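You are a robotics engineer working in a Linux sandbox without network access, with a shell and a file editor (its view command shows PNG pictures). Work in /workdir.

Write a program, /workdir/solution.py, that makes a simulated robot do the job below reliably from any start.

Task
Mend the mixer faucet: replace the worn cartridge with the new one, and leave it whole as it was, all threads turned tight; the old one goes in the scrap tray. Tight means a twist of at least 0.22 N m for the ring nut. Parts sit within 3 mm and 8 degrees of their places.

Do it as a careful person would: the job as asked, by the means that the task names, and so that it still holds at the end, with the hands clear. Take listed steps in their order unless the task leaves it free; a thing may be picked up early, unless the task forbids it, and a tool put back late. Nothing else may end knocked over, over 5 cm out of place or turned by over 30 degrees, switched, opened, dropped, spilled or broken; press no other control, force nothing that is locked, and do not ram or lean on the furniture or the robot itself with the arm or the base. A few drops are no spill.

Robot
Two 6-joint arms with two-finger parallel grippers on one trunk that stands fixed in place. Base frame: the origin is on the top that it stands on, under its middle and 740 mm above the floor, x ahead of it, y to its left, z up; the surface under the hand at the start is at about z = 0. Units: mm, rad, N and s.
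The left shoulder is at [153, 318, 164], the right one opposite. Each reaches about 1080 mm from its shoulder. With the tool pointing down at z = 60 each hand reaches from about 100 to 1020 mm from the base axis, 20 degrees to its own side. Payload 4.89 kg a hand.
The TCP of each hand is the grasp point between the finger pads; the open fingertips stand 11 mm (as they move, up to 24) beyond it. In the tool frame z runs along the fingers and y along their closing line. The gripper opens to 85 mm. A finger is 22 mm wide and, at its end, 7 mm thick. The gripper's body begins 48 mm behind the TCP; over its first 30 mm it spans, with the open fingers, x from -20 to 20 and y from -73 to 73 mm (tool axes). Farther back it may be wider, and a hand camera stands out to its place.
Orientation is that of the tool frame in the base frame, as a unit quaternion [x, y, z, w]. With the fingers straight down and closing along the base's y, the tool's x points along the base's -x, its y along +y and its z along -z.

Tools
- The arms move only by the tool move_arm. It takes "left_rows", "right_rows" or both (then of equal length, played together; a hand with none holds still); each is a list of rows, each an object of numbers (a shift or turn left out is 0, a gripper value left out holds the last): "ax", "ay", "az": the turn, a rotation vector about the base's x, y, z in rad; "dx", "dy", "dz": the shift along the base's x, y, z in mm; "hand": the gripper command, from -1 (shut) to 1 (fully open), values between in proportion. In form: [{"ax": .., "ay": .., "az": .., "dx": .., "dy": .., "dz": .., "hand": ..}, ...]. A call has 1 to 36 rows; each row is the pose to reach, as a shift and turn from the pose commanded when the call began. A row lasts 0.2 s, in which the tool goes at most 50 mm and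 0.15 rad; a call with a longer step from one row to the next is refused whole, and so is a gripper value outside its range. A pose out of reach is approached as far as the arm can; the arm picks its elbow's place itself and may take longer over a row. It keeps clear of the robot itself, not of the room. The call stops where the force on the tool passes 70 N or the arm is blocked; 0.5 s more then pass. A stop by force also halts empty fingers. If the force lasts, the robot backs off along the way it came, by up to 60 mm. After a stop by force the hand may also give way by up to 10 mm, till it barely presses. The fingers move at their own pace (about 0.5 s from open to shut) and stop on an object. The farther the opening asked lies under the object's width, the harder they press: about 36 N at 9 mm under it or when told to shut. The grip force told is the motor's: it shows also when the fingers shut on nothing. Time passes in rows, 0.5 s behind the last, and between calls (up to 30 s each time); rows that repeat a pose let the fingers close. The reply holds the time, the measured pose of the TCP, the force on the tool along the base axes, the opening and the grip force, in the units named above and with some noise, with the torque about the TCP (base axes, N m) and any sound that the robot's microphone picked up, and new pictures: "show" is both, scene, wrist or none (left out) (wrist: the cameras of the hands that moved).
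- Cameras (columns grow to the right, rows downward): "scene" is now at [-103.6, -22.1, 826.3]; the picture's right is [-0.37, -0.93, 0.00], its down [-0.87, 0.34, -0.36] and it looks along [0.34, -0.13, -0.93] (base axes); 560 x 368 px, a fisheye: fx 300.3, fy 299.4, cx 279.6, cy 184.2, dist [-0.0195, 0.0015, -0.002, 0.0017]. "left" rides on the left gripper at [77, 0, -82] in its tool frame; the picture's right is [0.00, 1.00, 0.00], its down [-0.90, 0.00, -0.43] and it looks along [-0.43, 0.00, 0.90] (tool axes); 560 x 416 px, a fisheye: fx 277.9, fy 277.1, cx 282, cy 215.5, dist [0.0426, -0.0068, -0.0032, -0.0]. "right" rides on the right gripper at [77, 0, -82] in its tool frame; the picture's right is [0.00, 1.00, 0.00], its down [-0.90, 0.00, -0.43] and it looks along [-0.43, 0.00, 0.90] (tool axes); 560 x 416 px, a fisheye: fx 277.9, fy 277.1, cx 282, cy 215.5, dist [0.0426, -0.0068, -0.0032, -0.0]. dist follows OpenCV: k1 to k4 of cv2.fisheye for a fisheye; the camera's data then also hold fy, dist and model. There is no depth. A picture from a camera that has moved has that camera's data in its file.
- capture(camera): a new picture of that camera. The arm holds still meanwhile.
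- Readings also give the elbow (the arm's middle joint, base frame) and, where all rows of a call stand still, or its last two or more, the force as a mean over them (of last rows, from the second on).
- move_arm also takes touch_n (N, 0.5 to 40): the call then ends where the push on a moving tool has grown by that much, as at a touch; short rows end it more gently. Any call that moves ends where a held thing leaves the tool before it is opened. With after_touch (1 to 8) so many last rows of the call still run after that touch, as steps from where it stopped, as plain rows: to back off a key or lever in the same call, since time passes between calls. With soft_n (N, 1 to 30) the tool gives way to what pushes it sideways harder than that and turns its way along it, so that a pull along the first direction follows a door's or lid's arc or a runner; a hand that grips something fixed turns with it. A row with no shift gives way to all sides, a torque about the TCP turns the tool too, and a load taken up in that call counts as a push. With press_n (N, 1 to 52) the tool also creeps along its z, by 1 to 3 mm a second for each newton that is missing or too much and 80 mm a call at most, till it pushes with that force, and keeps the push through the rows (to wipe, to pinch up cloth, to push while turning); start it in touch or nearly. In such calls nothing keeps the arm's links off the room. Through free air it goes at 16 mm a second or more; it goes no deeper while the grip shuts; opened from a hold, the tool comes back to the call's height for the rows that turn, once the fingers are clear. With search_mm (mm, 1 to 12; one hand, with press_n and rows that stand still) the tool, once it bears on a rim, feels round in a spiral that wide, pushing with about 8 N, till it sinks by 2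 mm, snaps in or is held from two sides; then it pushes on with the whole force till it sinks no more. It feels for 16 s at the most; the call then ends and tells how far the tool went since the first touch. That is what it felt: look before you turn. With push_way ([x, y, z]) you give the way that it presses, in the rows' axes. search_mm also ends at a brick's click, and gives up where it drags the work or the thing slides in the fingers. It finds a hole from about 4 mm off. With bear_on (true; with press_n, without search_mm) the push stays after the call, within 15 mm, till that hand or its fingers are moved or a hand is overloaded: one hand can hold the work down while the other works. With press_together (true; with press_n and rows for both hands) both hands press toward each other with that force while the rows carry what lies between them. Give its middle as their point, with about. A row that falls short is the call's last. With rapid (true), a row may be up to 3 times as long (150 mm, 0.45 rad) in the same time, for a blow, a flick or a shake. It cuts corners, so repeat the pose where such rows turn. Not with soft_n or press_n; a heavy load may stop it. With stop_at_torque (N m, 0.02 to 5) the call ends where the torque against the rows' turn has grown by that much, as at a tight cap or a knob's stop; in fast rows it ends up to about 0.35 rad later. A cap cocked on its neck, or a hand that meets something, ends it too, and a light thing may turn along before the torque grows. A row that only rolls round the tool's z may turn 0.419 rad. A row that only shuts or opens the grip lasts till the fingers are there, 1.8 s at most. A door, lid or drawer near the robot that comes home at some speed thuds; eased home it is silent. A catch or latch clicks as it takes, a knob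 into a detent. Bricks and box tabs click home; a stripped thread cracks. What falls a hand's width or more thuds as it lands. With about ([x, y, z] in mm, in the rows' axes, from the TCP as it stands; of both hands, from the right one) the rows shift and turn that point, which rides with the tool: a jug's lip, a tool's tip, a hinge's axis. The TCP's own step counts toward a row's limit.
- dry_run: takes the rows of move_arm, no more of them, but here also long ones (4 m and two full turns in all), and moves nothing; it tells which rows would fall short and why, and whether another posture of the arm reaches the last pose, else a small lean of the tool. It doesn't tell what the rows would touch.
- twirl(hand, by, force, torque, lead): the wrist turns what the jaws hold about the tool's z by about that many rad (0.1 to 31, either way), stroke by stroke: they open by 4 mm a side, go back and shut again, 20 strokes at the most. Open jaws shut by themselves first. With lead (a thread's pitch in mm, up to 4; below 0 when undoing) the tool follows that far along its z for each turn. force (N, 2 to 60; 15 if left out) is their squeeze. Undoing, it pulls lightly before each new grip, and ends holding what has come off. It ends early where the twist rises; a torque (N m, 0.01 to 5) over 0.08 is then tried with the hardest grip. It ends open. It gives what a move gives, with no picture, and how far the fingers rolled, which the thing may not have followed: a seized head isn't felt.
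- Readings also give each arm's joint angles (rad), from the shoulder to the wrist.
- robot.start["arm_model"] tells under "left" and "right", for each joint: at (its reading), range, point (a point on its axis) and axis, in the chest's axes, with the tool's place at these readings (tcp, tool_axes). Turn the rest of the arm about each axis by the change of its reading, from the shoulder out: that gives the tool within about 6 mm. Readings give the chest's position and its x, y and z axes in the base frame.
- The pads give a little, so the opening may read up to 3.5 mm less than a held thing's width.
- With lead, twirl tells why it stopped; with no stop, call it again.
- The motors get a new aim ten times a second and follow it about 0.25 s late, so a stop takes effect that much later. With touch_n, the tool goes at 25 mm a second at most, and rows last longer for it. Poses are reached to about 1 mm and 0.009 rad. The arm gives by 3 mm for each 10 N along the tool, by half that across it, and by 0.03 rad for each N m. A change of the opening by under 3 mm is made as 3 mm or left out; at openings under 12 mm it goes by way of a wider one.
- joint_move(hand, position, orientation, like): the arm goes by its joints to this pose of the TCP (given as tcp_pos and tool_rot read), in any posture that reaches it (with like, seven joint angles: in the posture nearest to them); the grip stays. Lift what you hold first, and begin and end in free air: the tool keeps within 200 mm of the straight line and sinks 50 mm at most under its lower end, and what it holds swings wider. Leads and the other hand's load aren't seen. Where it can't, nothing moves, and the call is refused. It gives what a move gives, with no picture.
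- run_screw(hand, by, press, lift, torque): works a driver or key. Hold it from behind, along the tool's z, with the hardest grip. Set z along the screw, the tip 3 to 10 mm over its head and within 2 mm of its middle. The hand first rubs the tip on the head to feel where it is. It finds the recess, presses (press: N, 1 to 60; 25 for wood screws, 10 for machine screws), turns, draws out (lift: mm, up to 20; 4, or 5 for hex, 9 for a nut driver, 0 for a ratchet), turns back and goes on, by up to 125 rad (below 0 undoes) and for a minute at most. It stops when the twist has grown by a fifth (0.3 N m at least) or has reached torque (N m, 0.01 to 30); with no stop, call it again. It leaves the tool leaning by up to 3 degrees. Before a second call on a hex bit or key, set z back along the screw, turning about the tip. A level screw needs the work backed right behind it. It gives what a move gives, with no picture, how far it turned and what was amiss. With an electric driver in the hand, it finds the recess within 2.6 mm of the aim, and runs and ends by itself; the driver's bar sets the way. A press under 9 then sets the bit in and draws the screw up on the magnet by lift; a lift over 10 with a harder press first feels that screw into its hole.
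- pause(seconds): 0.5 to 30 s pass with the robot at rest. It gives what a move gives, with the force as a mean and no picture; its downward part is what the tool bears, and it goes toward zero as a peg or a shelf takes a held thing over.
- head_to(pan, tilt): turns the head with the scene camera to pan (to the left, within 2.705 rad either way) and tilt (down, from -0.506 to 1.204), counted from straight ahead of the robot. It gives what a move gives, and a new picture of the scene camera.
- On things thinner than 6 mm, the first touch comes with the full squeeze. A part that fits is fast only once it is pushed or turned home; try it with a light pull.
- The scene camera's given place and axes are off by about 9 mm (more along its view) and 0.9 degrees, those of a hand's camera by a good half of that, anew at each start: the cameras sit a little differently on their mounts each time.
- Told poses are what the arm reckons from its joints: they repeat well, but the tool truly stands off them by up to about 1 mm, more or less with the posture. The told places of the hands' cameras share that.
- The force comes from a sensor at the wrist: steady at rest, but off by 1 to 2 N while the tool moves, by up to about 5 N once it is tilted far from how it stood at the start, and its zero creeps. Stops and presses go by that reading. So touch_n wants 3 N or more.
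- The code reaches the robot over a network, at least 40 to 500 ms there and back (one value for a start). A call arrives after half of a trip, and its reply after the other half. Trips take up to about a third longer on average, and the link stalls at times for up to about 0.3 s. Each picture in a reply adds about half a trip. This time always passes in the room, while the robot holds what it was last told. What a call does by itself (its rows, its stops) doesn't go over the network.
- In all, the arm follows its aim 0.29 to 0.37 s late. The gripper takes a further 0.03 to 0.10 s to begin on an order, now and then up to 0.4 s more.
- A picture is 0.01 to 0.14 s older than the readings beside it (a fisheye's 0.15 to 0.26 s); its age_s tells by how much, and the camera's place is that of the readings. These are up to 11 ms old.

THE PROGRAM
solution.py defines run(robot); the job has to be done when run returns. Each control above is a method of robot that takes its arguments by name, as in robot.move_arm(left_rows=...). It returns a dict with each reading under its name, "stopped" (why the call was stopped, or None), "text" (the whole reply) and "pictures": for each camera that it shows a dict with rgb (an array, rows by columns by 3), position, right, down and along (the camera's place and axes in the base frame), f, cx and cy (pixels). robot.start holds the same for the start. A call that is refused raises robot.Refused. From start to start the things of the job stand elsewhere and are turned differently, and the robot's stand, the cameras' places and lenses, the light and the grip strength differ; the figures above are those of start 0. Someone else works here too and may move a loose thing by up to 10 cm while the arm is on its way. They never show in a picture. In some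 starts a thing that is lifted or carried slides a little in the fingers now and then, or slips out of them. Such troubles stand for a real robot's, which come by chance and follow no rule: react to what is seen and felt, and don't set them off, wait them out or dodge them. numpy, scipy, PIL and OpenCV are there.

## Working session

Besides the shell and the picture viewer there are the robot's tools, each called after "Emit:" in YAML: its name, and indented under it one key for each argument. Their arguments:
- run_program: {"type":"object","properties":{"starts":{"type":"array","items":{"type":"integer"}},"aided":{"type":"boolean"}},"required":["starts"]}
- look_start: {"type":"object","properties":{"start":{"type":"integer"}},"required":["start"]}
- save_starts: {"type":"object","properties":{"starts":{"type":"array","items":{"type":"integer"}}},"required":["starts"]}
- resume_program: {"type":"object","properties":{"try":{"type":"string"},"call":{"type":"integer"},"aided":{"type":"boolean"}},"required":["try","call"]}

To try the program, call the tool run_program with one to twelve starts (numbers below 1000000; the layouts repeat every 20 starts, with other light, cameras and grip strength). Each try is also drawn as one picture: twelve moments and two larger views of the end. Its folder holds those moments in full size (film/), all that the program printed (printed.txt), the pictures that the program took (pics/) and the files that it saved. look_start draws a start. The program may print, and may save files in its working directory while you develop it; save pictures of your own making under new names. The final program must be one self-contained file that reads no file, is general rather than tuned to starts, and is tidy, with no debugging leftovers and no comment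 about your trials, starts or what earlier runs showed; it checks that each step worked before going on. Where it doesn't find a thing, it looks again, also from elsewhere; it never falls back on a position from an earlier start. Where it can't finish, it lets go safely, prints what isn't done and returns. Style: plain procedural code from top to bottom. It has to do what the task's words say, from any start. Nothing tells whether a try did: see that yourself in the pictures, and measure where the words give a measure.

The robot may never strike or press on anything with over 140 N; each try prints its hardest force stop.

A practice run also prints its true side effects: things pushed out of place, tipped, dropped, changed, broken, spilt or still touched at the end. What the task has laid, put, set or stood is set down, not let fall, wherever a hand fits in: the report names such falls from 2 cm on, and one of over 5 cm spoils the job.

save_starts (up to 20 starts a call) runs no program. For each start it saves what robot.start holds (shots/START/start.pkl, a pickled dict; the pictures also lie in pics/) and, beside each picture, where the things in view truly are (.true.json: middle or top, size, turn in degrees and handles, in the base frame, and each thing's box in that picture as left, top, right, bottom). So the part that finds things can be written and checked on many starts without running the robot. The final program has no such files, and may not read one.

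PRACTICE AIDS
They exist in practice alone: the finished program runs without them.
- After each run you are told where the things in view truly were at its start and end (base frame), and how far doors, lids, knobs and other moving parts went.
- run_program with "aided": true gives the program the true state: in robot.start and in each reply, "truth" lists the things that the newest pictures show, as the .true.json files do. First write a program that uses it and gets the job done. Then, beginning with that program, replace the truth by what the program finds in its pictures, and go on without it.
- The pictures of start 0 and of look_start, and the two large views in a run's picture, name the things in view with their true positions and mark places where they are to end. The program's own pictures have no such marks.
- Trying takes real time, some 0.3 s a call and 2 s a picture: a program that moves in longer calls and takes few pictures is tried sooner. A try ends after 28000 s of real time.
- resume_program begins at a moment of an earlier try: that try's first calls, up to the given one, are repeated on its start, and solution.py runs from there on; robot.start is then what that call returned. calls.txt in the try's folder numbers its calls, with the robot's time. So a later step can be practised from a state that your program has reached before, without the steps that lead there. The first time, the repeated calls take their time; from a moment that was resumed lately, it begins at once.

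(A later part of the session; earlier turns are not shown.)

Emit:
run_program:
  starts: [1110,1111,1112,1113,1114,1115,1116,1117,1118,1119]

```text
start 1110: the program ran to its end; ended at 637 s after 346 calls; force stops 0; side effects: none; picture: runs/042_start1110/film.png
truly, at the start (base frame, mm): new cartridge middle [254.0, -77.0, 36.0], turned 133.0 degrees; faucet lever middle [282.0, 180.0, 156.0], turned -90.0 degrees; faucet dome middle [320.0, 180.0, 124.0], turned -90.0 degrees; scrap top [228.0, 28.0, 4.0], turned -179.0 degrees; leaflet middle [543.0, 437.0, 133.0], turned -71.0 degrees; scrap tray middle [228.0, 28.0, 11.0], turned -179.0 degrees
truly, at the end (base frame, mm): new cartridge middle [320.0, 180.0, 126.0], turned 90.0 degrees; faucet lever middle [282.0, 180.0, 157.0], turned -90.0 degrees; faucet dome middle [320.0, 180.0, 124.0], turned -90.0 degrees; worn cartridge middle [229.0, 28.0, 40.0], turned -112.0 degrees; scrap top [228.0, 28.0, 4.0], turned -179.0 degrees; scrap tray middle [228.0, 28.0, 11.0], turned -179.0 degrees
Trying again: the fingers missed the ring nut
The faucet is mended.

start 1111: the program ran to its end; ended at 521 s after 311 calls; force stops 0; side effects: none; picture: runs/042_start1111/film.png
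truly, at the start (base frame, mm): new cartridge middle [212.0, -105.0, 36.0], turned -63.0 degrees; faucet lever middle [332.0, 30.0, 156.0], turned -90.0 degrees; faucet dome middle [370.0, 30.0, 124.0], turned -90.0 degrees; scrap top [400.0, -170.0, 4.0], turned -90.0 degrees; leaflet middle [638.0, 85.0, 133.0], turned -96.0 degrees; scrap tray middle [400.0, -170.0, 11.0], turned -90.0 degrees
truly, at the end (base frame, mm): new cartridge middle [370.0, 30.0, 126.0], turned -90.0 degrees; faucet lever middle [332.0, 30.0, 156.0], turned -90.0 degrees; faucet dome middle [370.0, 30.0, 124.0], turned -91.0 degrees; worn cartridge middle [402.0, -170.0, 40.0], turned -90.0 degrees; scrap top [400.0, -170.0, 4.0], turned -90.0 degrees; scrap tray middle [400.0, -170.0, 11.0], turned -90.0 degrees; leaflet middle [638.0, 85.0, 133.0], turned -96.0 degrees
The faucet is mended.

start 1112: the program ran to its end; ended at 557 s after 310 calls; force stops 0; side effects: none; picture: runs/042_start1112/film.png
truly, at the start (base frame, mm): new cartridge middle [100.0, 45.0, 36.0], turned 20.0 degrees; faucet lever middle [332.0, 130.0, 156.0], turned -90.0 degrees; faucet dome middle [370.0, 130.0, 124.0], turned -90.0 degrees; scrap top [400.0, -70.0, 4.0], turned -90.0 degrees; leaflet middle [610.0, 324.0, 133.0], turned -95.0 degrees; scrap tray middle [400.0, -70.0, 11.0], turned -90.0 degrees
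truly, at the end (base frame, mm): faucet lever middle [332.0, 131.0, 156.0], turned -91.0 degrees; faucet dome middle [370.0, 130.0, 124.0], turned -90.0 degrees; worn cartridge middle [400.0, -71.0, 40.0], turned -135.0 degrees; scrap top [400.0, -70.0, 4.0], turned -90.0 degrees; scrap tray middle [400.0, -70.0, 11.0], turned -90.0 degrees
The faucet is mended.

start 1113: the program ran to its end; ended at 657 s after 374 calls; force stops 0; side effects: none; picture: runs/042_start1113/film.png
truly, at the start (base frame, mm): new cartridge middle [101.0, 96.0, 36.0], turned -119.0 degrees; faucet lever middle [182.0, 30.0, 156.0], turned -90.0 degrees; faucet dome middle [220.0, 30.0, 124.0], turned -90.0 degrees; scrap top [250.0, -170.0, 4.0], turned -90.0 degrees; leaflet middle [422.0, 206.0, 133.0], turned -94.0 degrees
truly, at the end (base frame, mm): new cartridge middle [220.0, 30.0, 126.0], turned -90.0 degrees; faucet lever middle [182.0, 30.0, 157.0], turned -90.0 degrees; faucet dome middle [220.0, 30.0, 124.0], turned -45.0 degrees; worn cartridge middle [250.0, -171.0, 40.0], turned -135.0 degrees; scrap top [250.0, -170.0, 4.0], turned -90.0 degrees; scrap tray middle [250.0, -170.0, 11.0], turned -90.0 degrees
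Trying again: the fingers missed the ring nut
Trying again: the fingers missed the ring nut
Trying again: the fingers missed the ring nut
The faucet is mended.

start 1114: the program ran to its end; ended at 594 s after 313 calls; force stops 0; side effects: none; picture: runs/042_start1114/film.png
truly, at the start (base frame, mm): new cartridge middle [119.0, 11.0, 36.0], turned -53.0 degrees; faucet lever middle [282.0, 180.0, 156.0], turned -90.0 degrees; faucet dome middle [320.0, 180.0, 124.0], turned -90.0 degrees; scrap top [314.0, -26.0, 4.0], turned 13.0 degrees; leaflet middle [597.0, 272.0, 133.0], turned -102.0 degrees; scrap tray middle [314.0, -26.0, 11.0], turned 13.0 degrees
truly, at the end (base frame, mm): new cartridge middle [320.0, 180.0, 126.0], turned -90.0 degrees; faucet lever middle [282.0, 180.0, 157.0], turned -90.0 degrees; faucet dome middle [320.0, 180.0, 124.0], turned -91.0 degrees; worn cartridge middle [316.0, -26.0, 40.0], turned -112.0 degrees; scrap top [314.0, -26.0, 4.0], turned 13.0 degrees; scrap tray middle [314.0, -26.0, 11.0], turned 13.0 degrees
The faucet is mended.

start 1115: the program ran to its end; ended at 524 s after 311 calls; force stops 0; side effects: none; picture: runs/042_start1115/film.png
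truly, at the start (base frame, mm): new cartridge middle [262.0, -183.0, 36.0], turned -95.0 degrees; faucet lever middle [332.0, 30.0, 156.0], turned -90.0 degrees; faucet dome middle [370.0, 30.0, 124.0], turned -90.0 degrees; scrap top [223.0, -18.0, 4.0], turned -140.0 degrees; leaflet middle [664.0, 213.0, 133.0], turned -82.0 degrees
truly, at the end (base frame, mm): new cartridge middle [370.0, 30.0, 126.0], turned -90.0 degrees; faucet lever middle [332.0, 30.0, 157.0], turned -90.0 degrees; faucet dome middle [370.0, 30.0, 124.0], turned -91.0 degrees; worn cartridge middle [222.0, -19.0, 40.0], turned -179.0 degrees; scrap top [223.0, -18.0, 4.0], turned -140.0 degrees; scrap tray middle [223.0, -18.0, 11.0], turned -140.0 degrees
The faucet is mended.

start 1116: the program ran to its end; ended at 581 s after 309 calls; force stops 0; side effects: none; picture: runs/042_start1116/film.png
truly, at the start (base frame, mm): new cartridge middle [131.0, -45.0, 36.0], turned -73.0 degrees; faucet lever middle [332.0, 80.0, 156.0], turned -90.0 degrees; faucet dome middle [370.0, 80.0, 124.0], turned -90.0 degrees; scrap top [400.0, -120.0, 4.0], turned -90.0 degrees; leaflet middle [646.0, 293.0, 133.0], turned -103.0 degrees; scrap tray middle [400.0, -120.0, 11.0], turned -90.0 degrees
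truly, at the end (base frame, mm): new cartridge middle [370.0, 80.0, 126.0], turned -90.0 degrees; faucet lever middle [332.0, 80.0, 156.0], turned -90.0 degrees; faucet dome middle [370.0, 80.0, 124.0], turned -89.0 degrees; worn cartridge middle [400.0, -122.0, 40.0], turned -135.0 degrees; scrap top [400.0, -120.0, 4.0], turned -90.0 degrees; scrap tray middle [400.0, -120.0, 11.0], turned -90.0 degrees
The faucet is mended.

start 1117: the program ran to its end; ended at 529 s after 323 calls; force stops 0; side effects: none; picture: runs/042_start1117/film.png
truly, at the start (base frame, mm): new cartridge middle [54.0, 127.0, 36.0], turned -110.0 degrees; faucet lever middle [182.0, 180.0, 156.0], turned -90.0 degrees; faucet dome middle [220.0, 180.0, 124.0], turned -90.0 degrees; scrap top [177.0, -11.0, 4.0], turned -85.0 degrees; leaflet middle [461.0, 480.0, 133.0], turned -99.0 degrees
truly, at the end (base frame, mm): faucet lever middle [182.0, 180.0, 156.0], turned -90.0 degrees; faucet dome middle [220.0, 180.0, 124.0], turned -90.0 degrees; worn cartridge middle [178.0, -10.0, 40.0], turned -113.0 degrees; scrap top [177.0, -11.0, 4.0], turned -85.0 degrees; scrap tray middle [177.0, -11.0, 11.0], turned -85.0 degrees
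Trying again: the worn cartridge slipped out of the fingers
The faucet is mended.

start 1118: the program ran to its end; ended at 1060 s after 625 calls; force stops 0; side effects: none; picture: runs/042_start1118/film.png
truly, at the start (base frame, mm): new cartridge middle [154.0, -267.0, 36.0], turned -119.0 degrees; faucet lever middle [282.0, -20.0, 156.0], turned -90.0 degrees; faucet dome middle [320.0, -20.0, 124.0], turned -90.0 degrees; scrap top [350.0, -220.0, 4.0], turned -90.0 degrees; leaflet middle [570.0, 81.0, 133.0], turned -75.0 degrees; scrap tray middle [350.0, -220.0, 11.0], turned -90.0 degrees
truly, at the end (base frame, mm): new cartridge middle [320.0, -20.0, 126.0], turned -90.0 degrees; faucet lever middle [282.0, -20.0, 157.0], turned -90.0 degrees; faucet dome middle [320.0, -20.0, 124.0], turned -18.0 degrees; worn cartridge middle [352.0, -221.0, 40.0], turned -90.0 degrees; scrap top [350.0, -220.0, 4.0], turned -90.0 degrees; scrap tray middle [350.0, -220.0, 11.0], turned -90.0 degrees
Trying again: the hand was stopped on its way, or lost what it held
Trying again: the dome caught on something or slipped out of the fingers
Trying again: the hand was stopped on its way, or lost what it held
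The faucet is mended.

start 1119: the program ran to its end; ended at 678 s after 382 calls; force stops 0; side effects: none; picture: runs/042_start1119/film.png
truly, at the start (base frame, mm): new cartridge middle [64.0, -89.0, 36.0], turned -57.0 degrees; faucet lever middle [232.0, 80.0, 156.0], turned -90.0 degrees; faucet dome middle [270.0, 80.0, 124.0], turned -90.0 degrees; scrap top [300.0, -120.0, 4.0], turned -90.0 degrees; leaflet middle [534.0, 353.0, 133.0], turned -82.0 degrees
truly, at the end (base frame, mm): new cartridge middle [270.0, 80.0, 126.0], turned -89.0 degrees; faucet lever middle [232.0, 79.0, 157.0], turned -89.0 degrees; faucet dome middle [270.0, 80.0, 124.0], turned -90.0 degrees; worn cartridge middle [300.0, -119.0, 40.0], turned -112.0 degrees; scrap top [300.0, -120.0, 4.0], turned -90.0 degrees; scrap tray middle [300.0, -120.0, 11.0], turned -90.0 degrees
Trying again: the hand was stopped on its way, or lost what it held
Trying again: the fingers missed the ring nut
The faucet is mended.
```

```bash
cd /workdir && md5sum solution.py old/solution_v11.py runs/042_start1118/solution.py; ls runs | tail -3
```

```text
9129997447efb427e3376105b80458c9  solution.py
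9129997447efb427e3376105b80458c9  old/solution_v11.py
9129997447efb427e3376105b80458c9  runs/042_start1118/solution.py
042_start1117
042_start1118
042_start1119
```

View /workdir/runs/042_start1118/film.png

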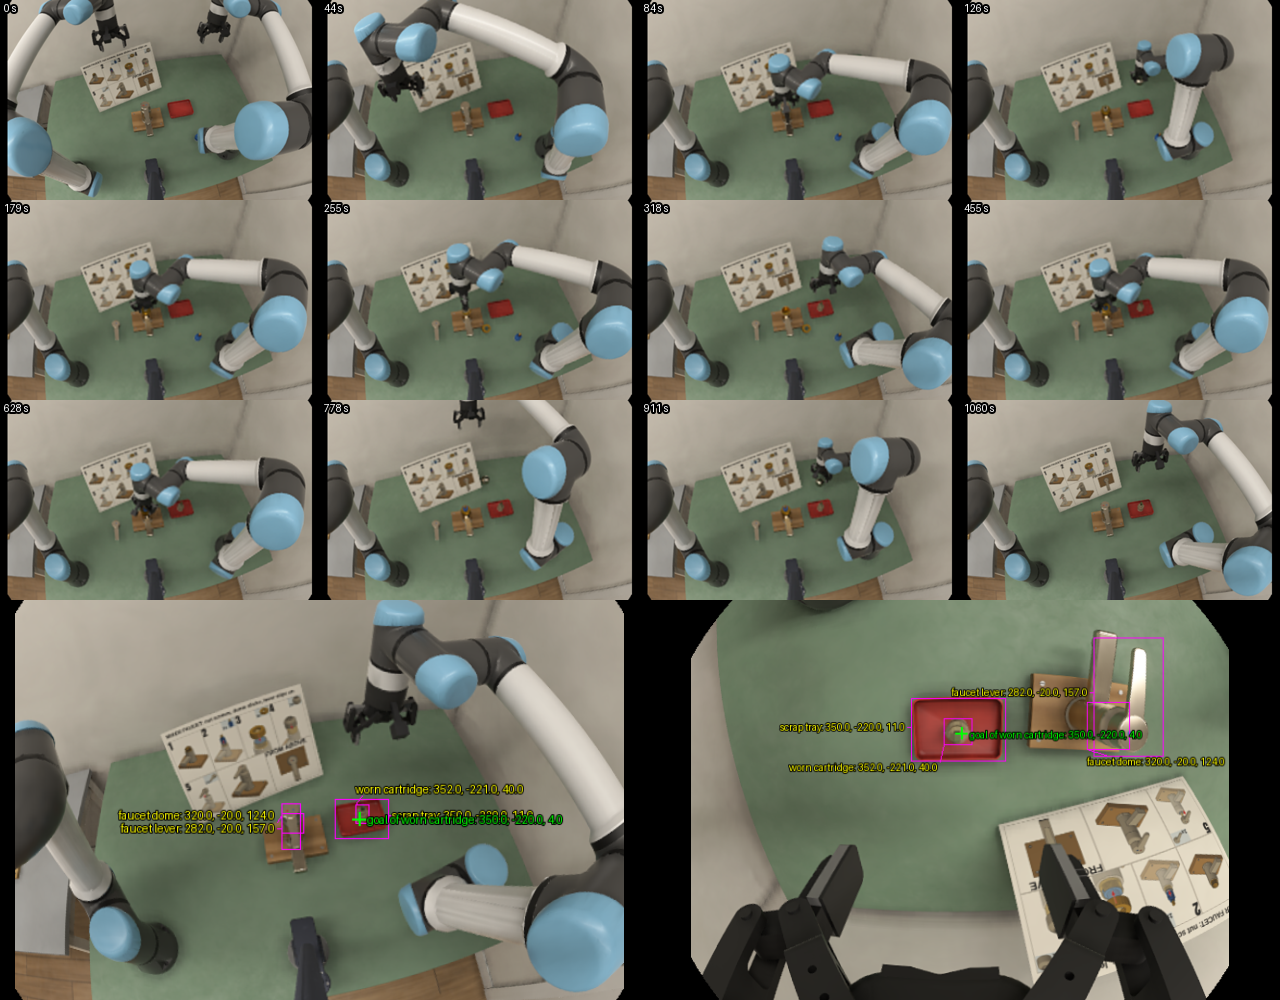

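Emit:
run_program:
  starts: [1100,1101,1102,1103,1104,1105,1106,1107,1108,1109]

```text
start 1100: the program ran to its end; ended at 643 s after 345 calls; force stops 0; side effects: none; picture: runs/043_start1100/film.png
truly, at the start (base frame, mm): new cartridge middle [98.0, 8.0, 36.0], turned -36.0 degrees; faucet lever middle [232.0, 180.0, 156.0], turned -90.0 degrees; faucet dome middle [270.0, 180.0, 124.0], turned -90.0 degrees; scrap top [300.0, -20.0, 4.0], turned -90.0 degrees; leaflet middle [556.0, 459.0, 133.0], turned -99.0 degrees; scrap tray middle [300.0, -20.0, 11.0], turned -90.0 degrees
truly, at the end (base frame, mm): new cartridge middle [270.0, 180.0, 126.0], turned -90.0 degrees; faucet lever middle [232.0, 180.0, 157.0], turned -90.0 degrees; faucet dome middle [270.0, 180.0, 124.0], turned -90.0 degrees; worn cartridge middle [300.0, -20.0, 40.0], turned -112.0 degrees; scrap top [300.0, -20.0, 4.0], turned -90.0 degrees; scrap tray middle [300.0, -20.0, 11.0], turned -90.0 degrees
The faucet is mended.

start 1101: the program ran to its end; ended at 751 s after 393 calls; force stops 0; side effects: none; picture: runs/043_start1101/film.png
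truly, at the start (base frame, mm): new cartridge middle [95.0, -2.0, 36.0], turned -102.0 degrees; faucet lever middle [332.0, 130.0, 156.0], turned -90.0 degrees; faucet dome middle [370.0, 130.0, 124.0], turned -90.0 degrees; scrap top [400.0, -70.0, 4.0], turned -90.0 degrees; leaflet middle [662.0, 187.0, 133.0], turned -97.0 degrees; scrap tray middle [400.0, -70.0, 11.0], turned -90.0 degrees
truly, at the end (base frame, mm): faucet lever middle [332.0, 130.0, 157.0], turned -90.0 degrees; faucet dome middle [370.0, 130.0, 124.0], turned -89.0 degrees; worn cartridge middle [408.0, -67.0, 40.0], turned -125.0 degrees; scrap top [418.0, -66.0, 4.0], turned -85.0 degrees; scrap tray middle [418.0, -66.0, 11.0], turned -85.0 degrees; leaflet middle [662.0, 187.0, 133.0], turned -97.0 degrees
Trying again: the hand was stopped on its way, or lost what it held
The faucet is mended.

start 1102: the program ran to its end; ended at 587 s after 344 calls; force stops 0; side effects: none; picture: runs/043_start1102/film.png
truly, at the start (base frame, mm): new cartridge middle [84.0, -15.0, 36.0], turned 176.0 degrees; faucet lever middle [232.0, 80.0, 156.0], turned -90.0 degrees; faucet dome middle [270.0, 80.0, 124.0], turned -90.0 degrees; scrap top [300.0, -120.0, 4.0], turned -90.0 degrees; leaflet middle [487.0, 216.0, 133.0], turned -70.0 degrees; scrap tray middle [300.0, -120.0, 11.0], turned -90.0 degrees
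truly, at the end (base frame, mm): new cartridge middle [270.0, 80.0, 126.0], turned 90.0 degrees; faucet lever middle [232.0, 80.0, 156.0], turned -90.0 degrees; faucet dome middle [270.0, 80.0, 124.0], turned -90.0 degrees; worn cartridge middle [300.0, -117.0, 40.0], turned -112.0 degrees; scrap top [300.0, -120.0, 4.0], turned -90.0 degrees; scrap tray middle [300.0, -120.0, 11.0], turned -90.0 degrees
The faucet is mended.

start 1103: the program ran to its end; ended at 561 s after 330 calls; force stops 0; side effects: none; picture: runs/043_start1103/film.png
truly, at the start (base frame, mm): new cartridge middle [108.0, -103.0, 36.0], turned 100.0 degrees; faucet lever middle [332.0, 80.0, 156.0], turned -90.0 degrees; faucet dome middle [370.0, 80.0, 124.0], turned -90.0 degrees; scrap top [226.0, 47.0, 4.0], turned -97.0 degrees; leaflet middle [656.0, 310.0, 133.0], turned -86.0 degrees
truly, at the end (base frame, mm): new cartridge middle [370.0, 80.0, 126.0], turned 90.0 degrees; faucet lever middle [332.0, 80.0, 156.0], turned -90.0 degrees; faucet dome middle [370.0, 80.0, 124.0], turned -91.0 degrees; worn cartridge middle [225.0, 46.0, 40.0], turned 162.0 degrees; scrap top [226.0, 47.0, 4.0], turned -97.0 degrees; scrap tray middle [226.0, 47.0, 11.0], turned -97.0 degrees
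Trying again: the fingers missed the ring nut
The faucet is mended.

start 1104: the program ran to its end; ended at 530 s after 323 calls; force stops 0; side effects: none; picture: runs/043_start1104/film.png
truly, at the start (base frame, mm): new cartridge middle [194.0, 24.0, 36.0], turned -19.0 degrees; faucet lever middle [332.0, 130.0, 156.0], turned -90.0 degrees; faucet dome middle [370.0, 130.0, 124.0], turned -90.0 degrees; scrap top [400.0, -70.0, 4.0], turned -90.0 degrees; leaflet middle [677.0, 332.0, 133.0], turned -93.0 degrees; scrap tray middle [400.0, -70.0, 11.0], turned -90.0 degrees
truly, at the end (base frame, mm): new cartridge middle [370.0, 130.0, 126.0], turned -90.0 degrees; faucet lever middle [332.0, 130.0, 156.0], turned -90.0 degrees; faucet dome middle [370.0, 130.0, 124.0], turned -91.0 degrees; worn cartridge middle [400.0, -70.0, 40.0], turned -129.0 degrees; scrap top [400.0, -70.0, 4.0], turned -90.0 degrees; scrap tray middle [400.0, -70.0, 11.0], turned -90.0 degrees
Trying again: something is in the way of the lever
The faucet is mended.

start 1105: the program ran to its end; ended at 662 s after 369 calls; force stops 0; side effects: none; picture: runs/043_start1105/film.png
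truly, at the start (base frame, mm): new cartridge middle [300.0, -124.0, 36.0], turned 176.0 degrees; faucet lever middle [332.0, 30.0, 156.0], turned -90.0 degrees; faucet dome middle [370.0, 30.0, 124.0], turned -90.0 degrees; scrap top [400.0, -170.0, 4.0], turned -90.0 degrees; leaflet middle [604.0, 165.0, 133.0], turned -79.0 degrees; scrap tray middle [400.0, -170.0, 11.0], turned -90.0 degrees
truly, at the end (base frame, mm): new cartridge middle [370.0, 30.0, 126.0], turned 90.0 degrees; faucet lever middle [332.0, 30.0, 156.0], turned -91.0 degrees; faucet dome middle [370.0, 30.0, 124.0], turned -90.0 degrees; worn cartridge middle [402.0, -169.0, 40.0], turned -136.0 degrees; scrap top [400.0, -170.0, 4.0], turned -90.0 degrees; scrap tray middle [400.0, -170.0, 11.0], turned -90.0 degrees
Trying again: the hand was stopped on its way, or lost what it held
The faucet is mended.

start 1106: the program ran to its end; ended at 575 s after 356 calls; force stops 0; side effects: none; picture: runs/043_start1106/film.png
truly, at the start (base frame, mm): new cartridge middle [130.0, -90.0, 36.0], turned 171.0 degrees; faucet lever middle [332.0, 80.0, 156.0], turned -90.0 degrees; faucet dome middle [370.0, 80.0, 124.0], turned -90.0 degrees; scrap top [370.0, -124.0, 4.0], turned -102.0 degrees; leaflet middle [581.0, 314.0, 133.0], turned -95.0 degrees; scrap tray middle [370.0, -124.0, 11.0], turned -102.0 degrees
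truly, at the end (base frame, mm): new cartridge middle [370.0, 80.0, 126.0], turned 90.0 degrees; faucet lever middle [332.0, 80.0, 157.0], turned -90.0 degrees; faucet dome middle [370.0, 80.0, 124.0], turned -90.0 degrees; worn cartridge middle [369.0, -122.0, 40.0], turned -135.0 degrees; scrap top [370.0, -124.0, 4.0], turned -102.0 degrees; scrap tray middle [370.0, -124.0, 11.0], turned -102.0 degrees
Trying again: the new cartridge caught on something or slipped out of the fingers
The faucet is mended.

start 1107: the program ran to its end; ended at 662 s after 341 calls; force stops 0; side effects: none; picture: runs/043_start1107/film.png
truly, at the start (base frame, mm): new cartridge middle [87.0, -36.0, 36.0], turned -24.0 degrees; faucet lever middle [232.0, 80.0, 156.0], turned -90.0 degrees; faucet dome middle [270.0, 80.0, 124.0], turned -90.0 degrees; scrap top [278.0, -90.0, 4.0], turned 45.0 degrees; leaflet middle [537.0, 353.0, 133.0], turned -97.0 degrees; scrap tray middle [278.0, -90.0, 11.0], turned 45.0 degrees
truly, at the end (base frame, mm): faucet lever middle [232.0, 80.0, 157.0], turned -90.0 degrees; faucet dome middle [270.0, 80.0, 124.0], turned -90.0 degrees; worn cartridge middle [280.0, -88.0, 40.0], turned -112.0 degrees; scrap top [278.0, -90.0, 4.0], turned 45.0 degrees; scrap tray middle [278.0, -90.0, 11.0], turned 45.0 degrees
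The faucet is mended.

start 1108: the program ran to its end; ended at 554 s after 337 calls; force stops 0; side effects: none; picture: runs/043_start1108/film.png
truly, at the start (base frame, mm): new cartridge middle [120.0, -95.0, 36.0], turned -176.0 degrees; faucet lever middle [232.0, 130.0, 156.0], turned -90.0 degrees; faucet dome middle [270.0, 130.0, 124.0], turned -90.0 degrees; scrap top [300.0, -70.0, 4.0], turned -90.0 degrees; leaflet middle [548.0, 424.0, 133.0], turned -99.0 degrees
truly, at the end (base frame, mm): new cartridge middle [270.0, 130.0, 126.0], turned 90.0 degrees; faucet lever middle [232.0, 130.0, 157.0], turned -90.0 degrees; faucet dome middle [270.0, 130.0, 124.0], turned -90.0 degrees; worn cartridge middle [301.0, -71.0, 40.0], turned -113.0 degrees; scrap top [300.0, -70.0, 4.0], turned -90.0 degrees; scrap tray middle [300.0, -70.0, 11.0], turned -90.0 degrees
The faucet is mended.

start 1109: the program ran to its end; ended at 786 s after 453 calls; force stops 0; side effects: none; picture: runs/043_start1109/film.png
truly, at the start (base frame, mm): new cartridge middle [261.0, -1.0, 36.0], turned 153.0 degrees; faucet lever middle [332.0, 80.0, 156.0], turned -90.0 degrees; faucet dome middle [370.0, 80.0, 124.0], turned -90.0 degrees; scrap top [331.0, -161.0, 4.0], turned 64.0 degrees; leaflet middle [602.0, 162.0, 133.0], turned -89.0 degrees; scrap tray middle [331.0, -161.0, 11.0], turned 64.0 degrees
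truly, at the end (base frame, mm): new cartridge middle [370.0, 80.0, 126.0], turned -90.0 degrees; faucet lever middle [332.0, 80.0, 156.0], turned -90.0 degrees; faucet dome middle [370.0, 80.0, 124.0], turned -91.0 degrees; worn cartridge middle [330.0, -160.0, 40.0], turned -135.0 degrees; scrap top [331.0, -161.0, 4.0], turned 64.0 degrees; scrap tray middle [331.0, -161.0, 11.0], turned 64.0 degrees
Trying again: the new cartridge caught on something or slipped out of the fingers
Trying again: the new cartridge caught on something or slipped out of the fingers
The faucet is mended.
```

View /workdir/runs/043_start1101/film.png

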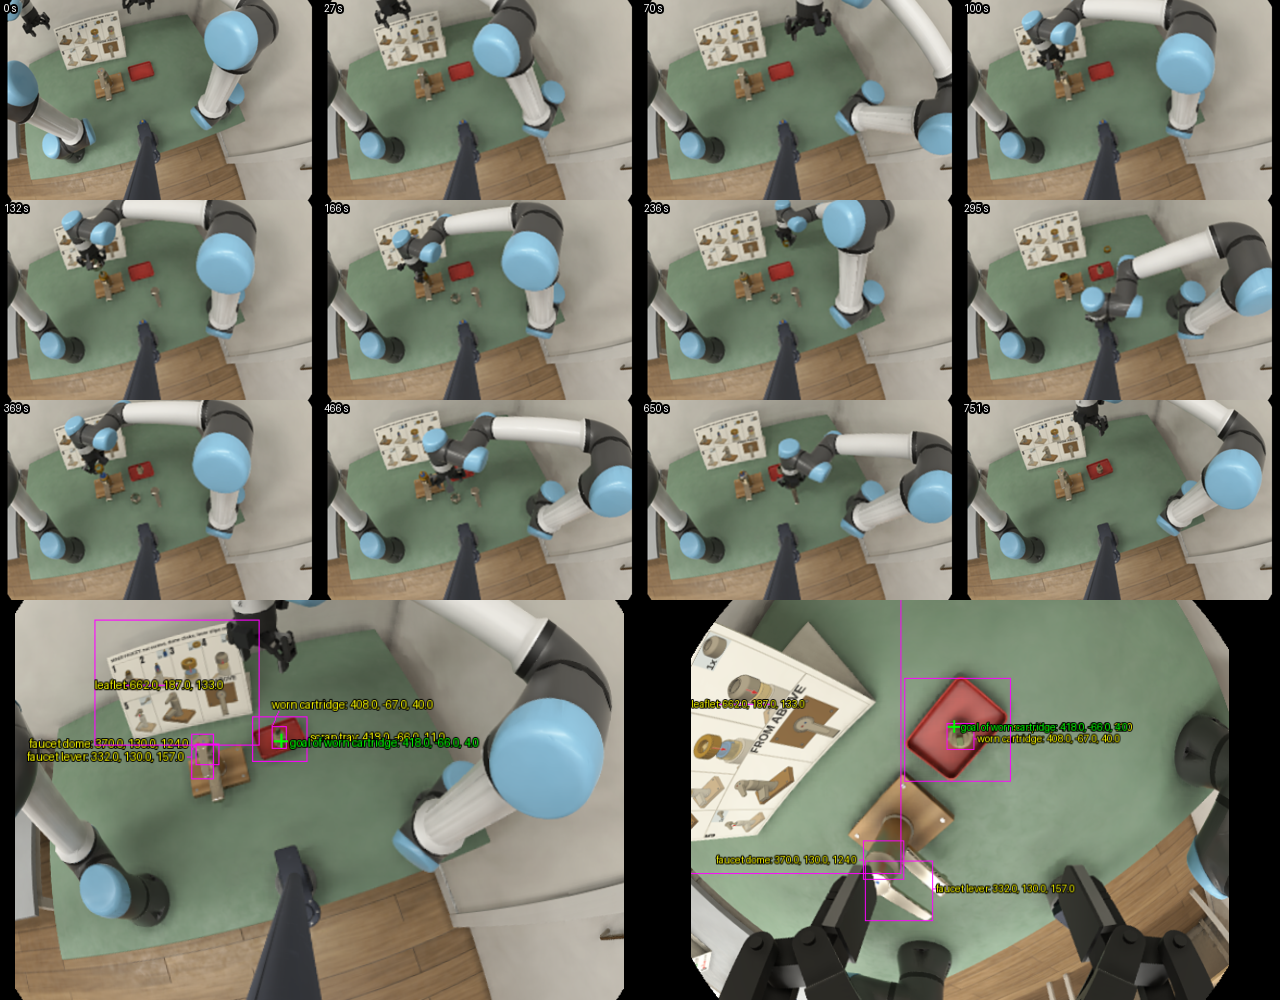

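```bash
cd /workdir && md5sum solution.py runs/043_start1101/solution.py; grep -l "Trying again" runs/04[23]_*/printed.txt | wc -l; grep -c "The faucet is mended" runs/04[23]_*/printed.txt | grep -c ":1"; grep -n -i "truth\|open(\|pickle\|note(\|trial\|rehears\|debug" solution.py; grep -n "^import\|^from" solution.py
```

```text
9129997447efb427e3376105b80458c9  solution.py
9129997447efb427e3376105b80458c9  runs/043_start1101/solution.py
11
20
9:import math
10:from collections import namedtuple
11:from functools import lru_cache
13:import cv2
14:import numpy as np
15:from scipy import ndimage
16:from scipy.optimize import least_squares
17:from scipy.spatial import cKDTree
18:from scipy.spatial.transform import Rotation
```

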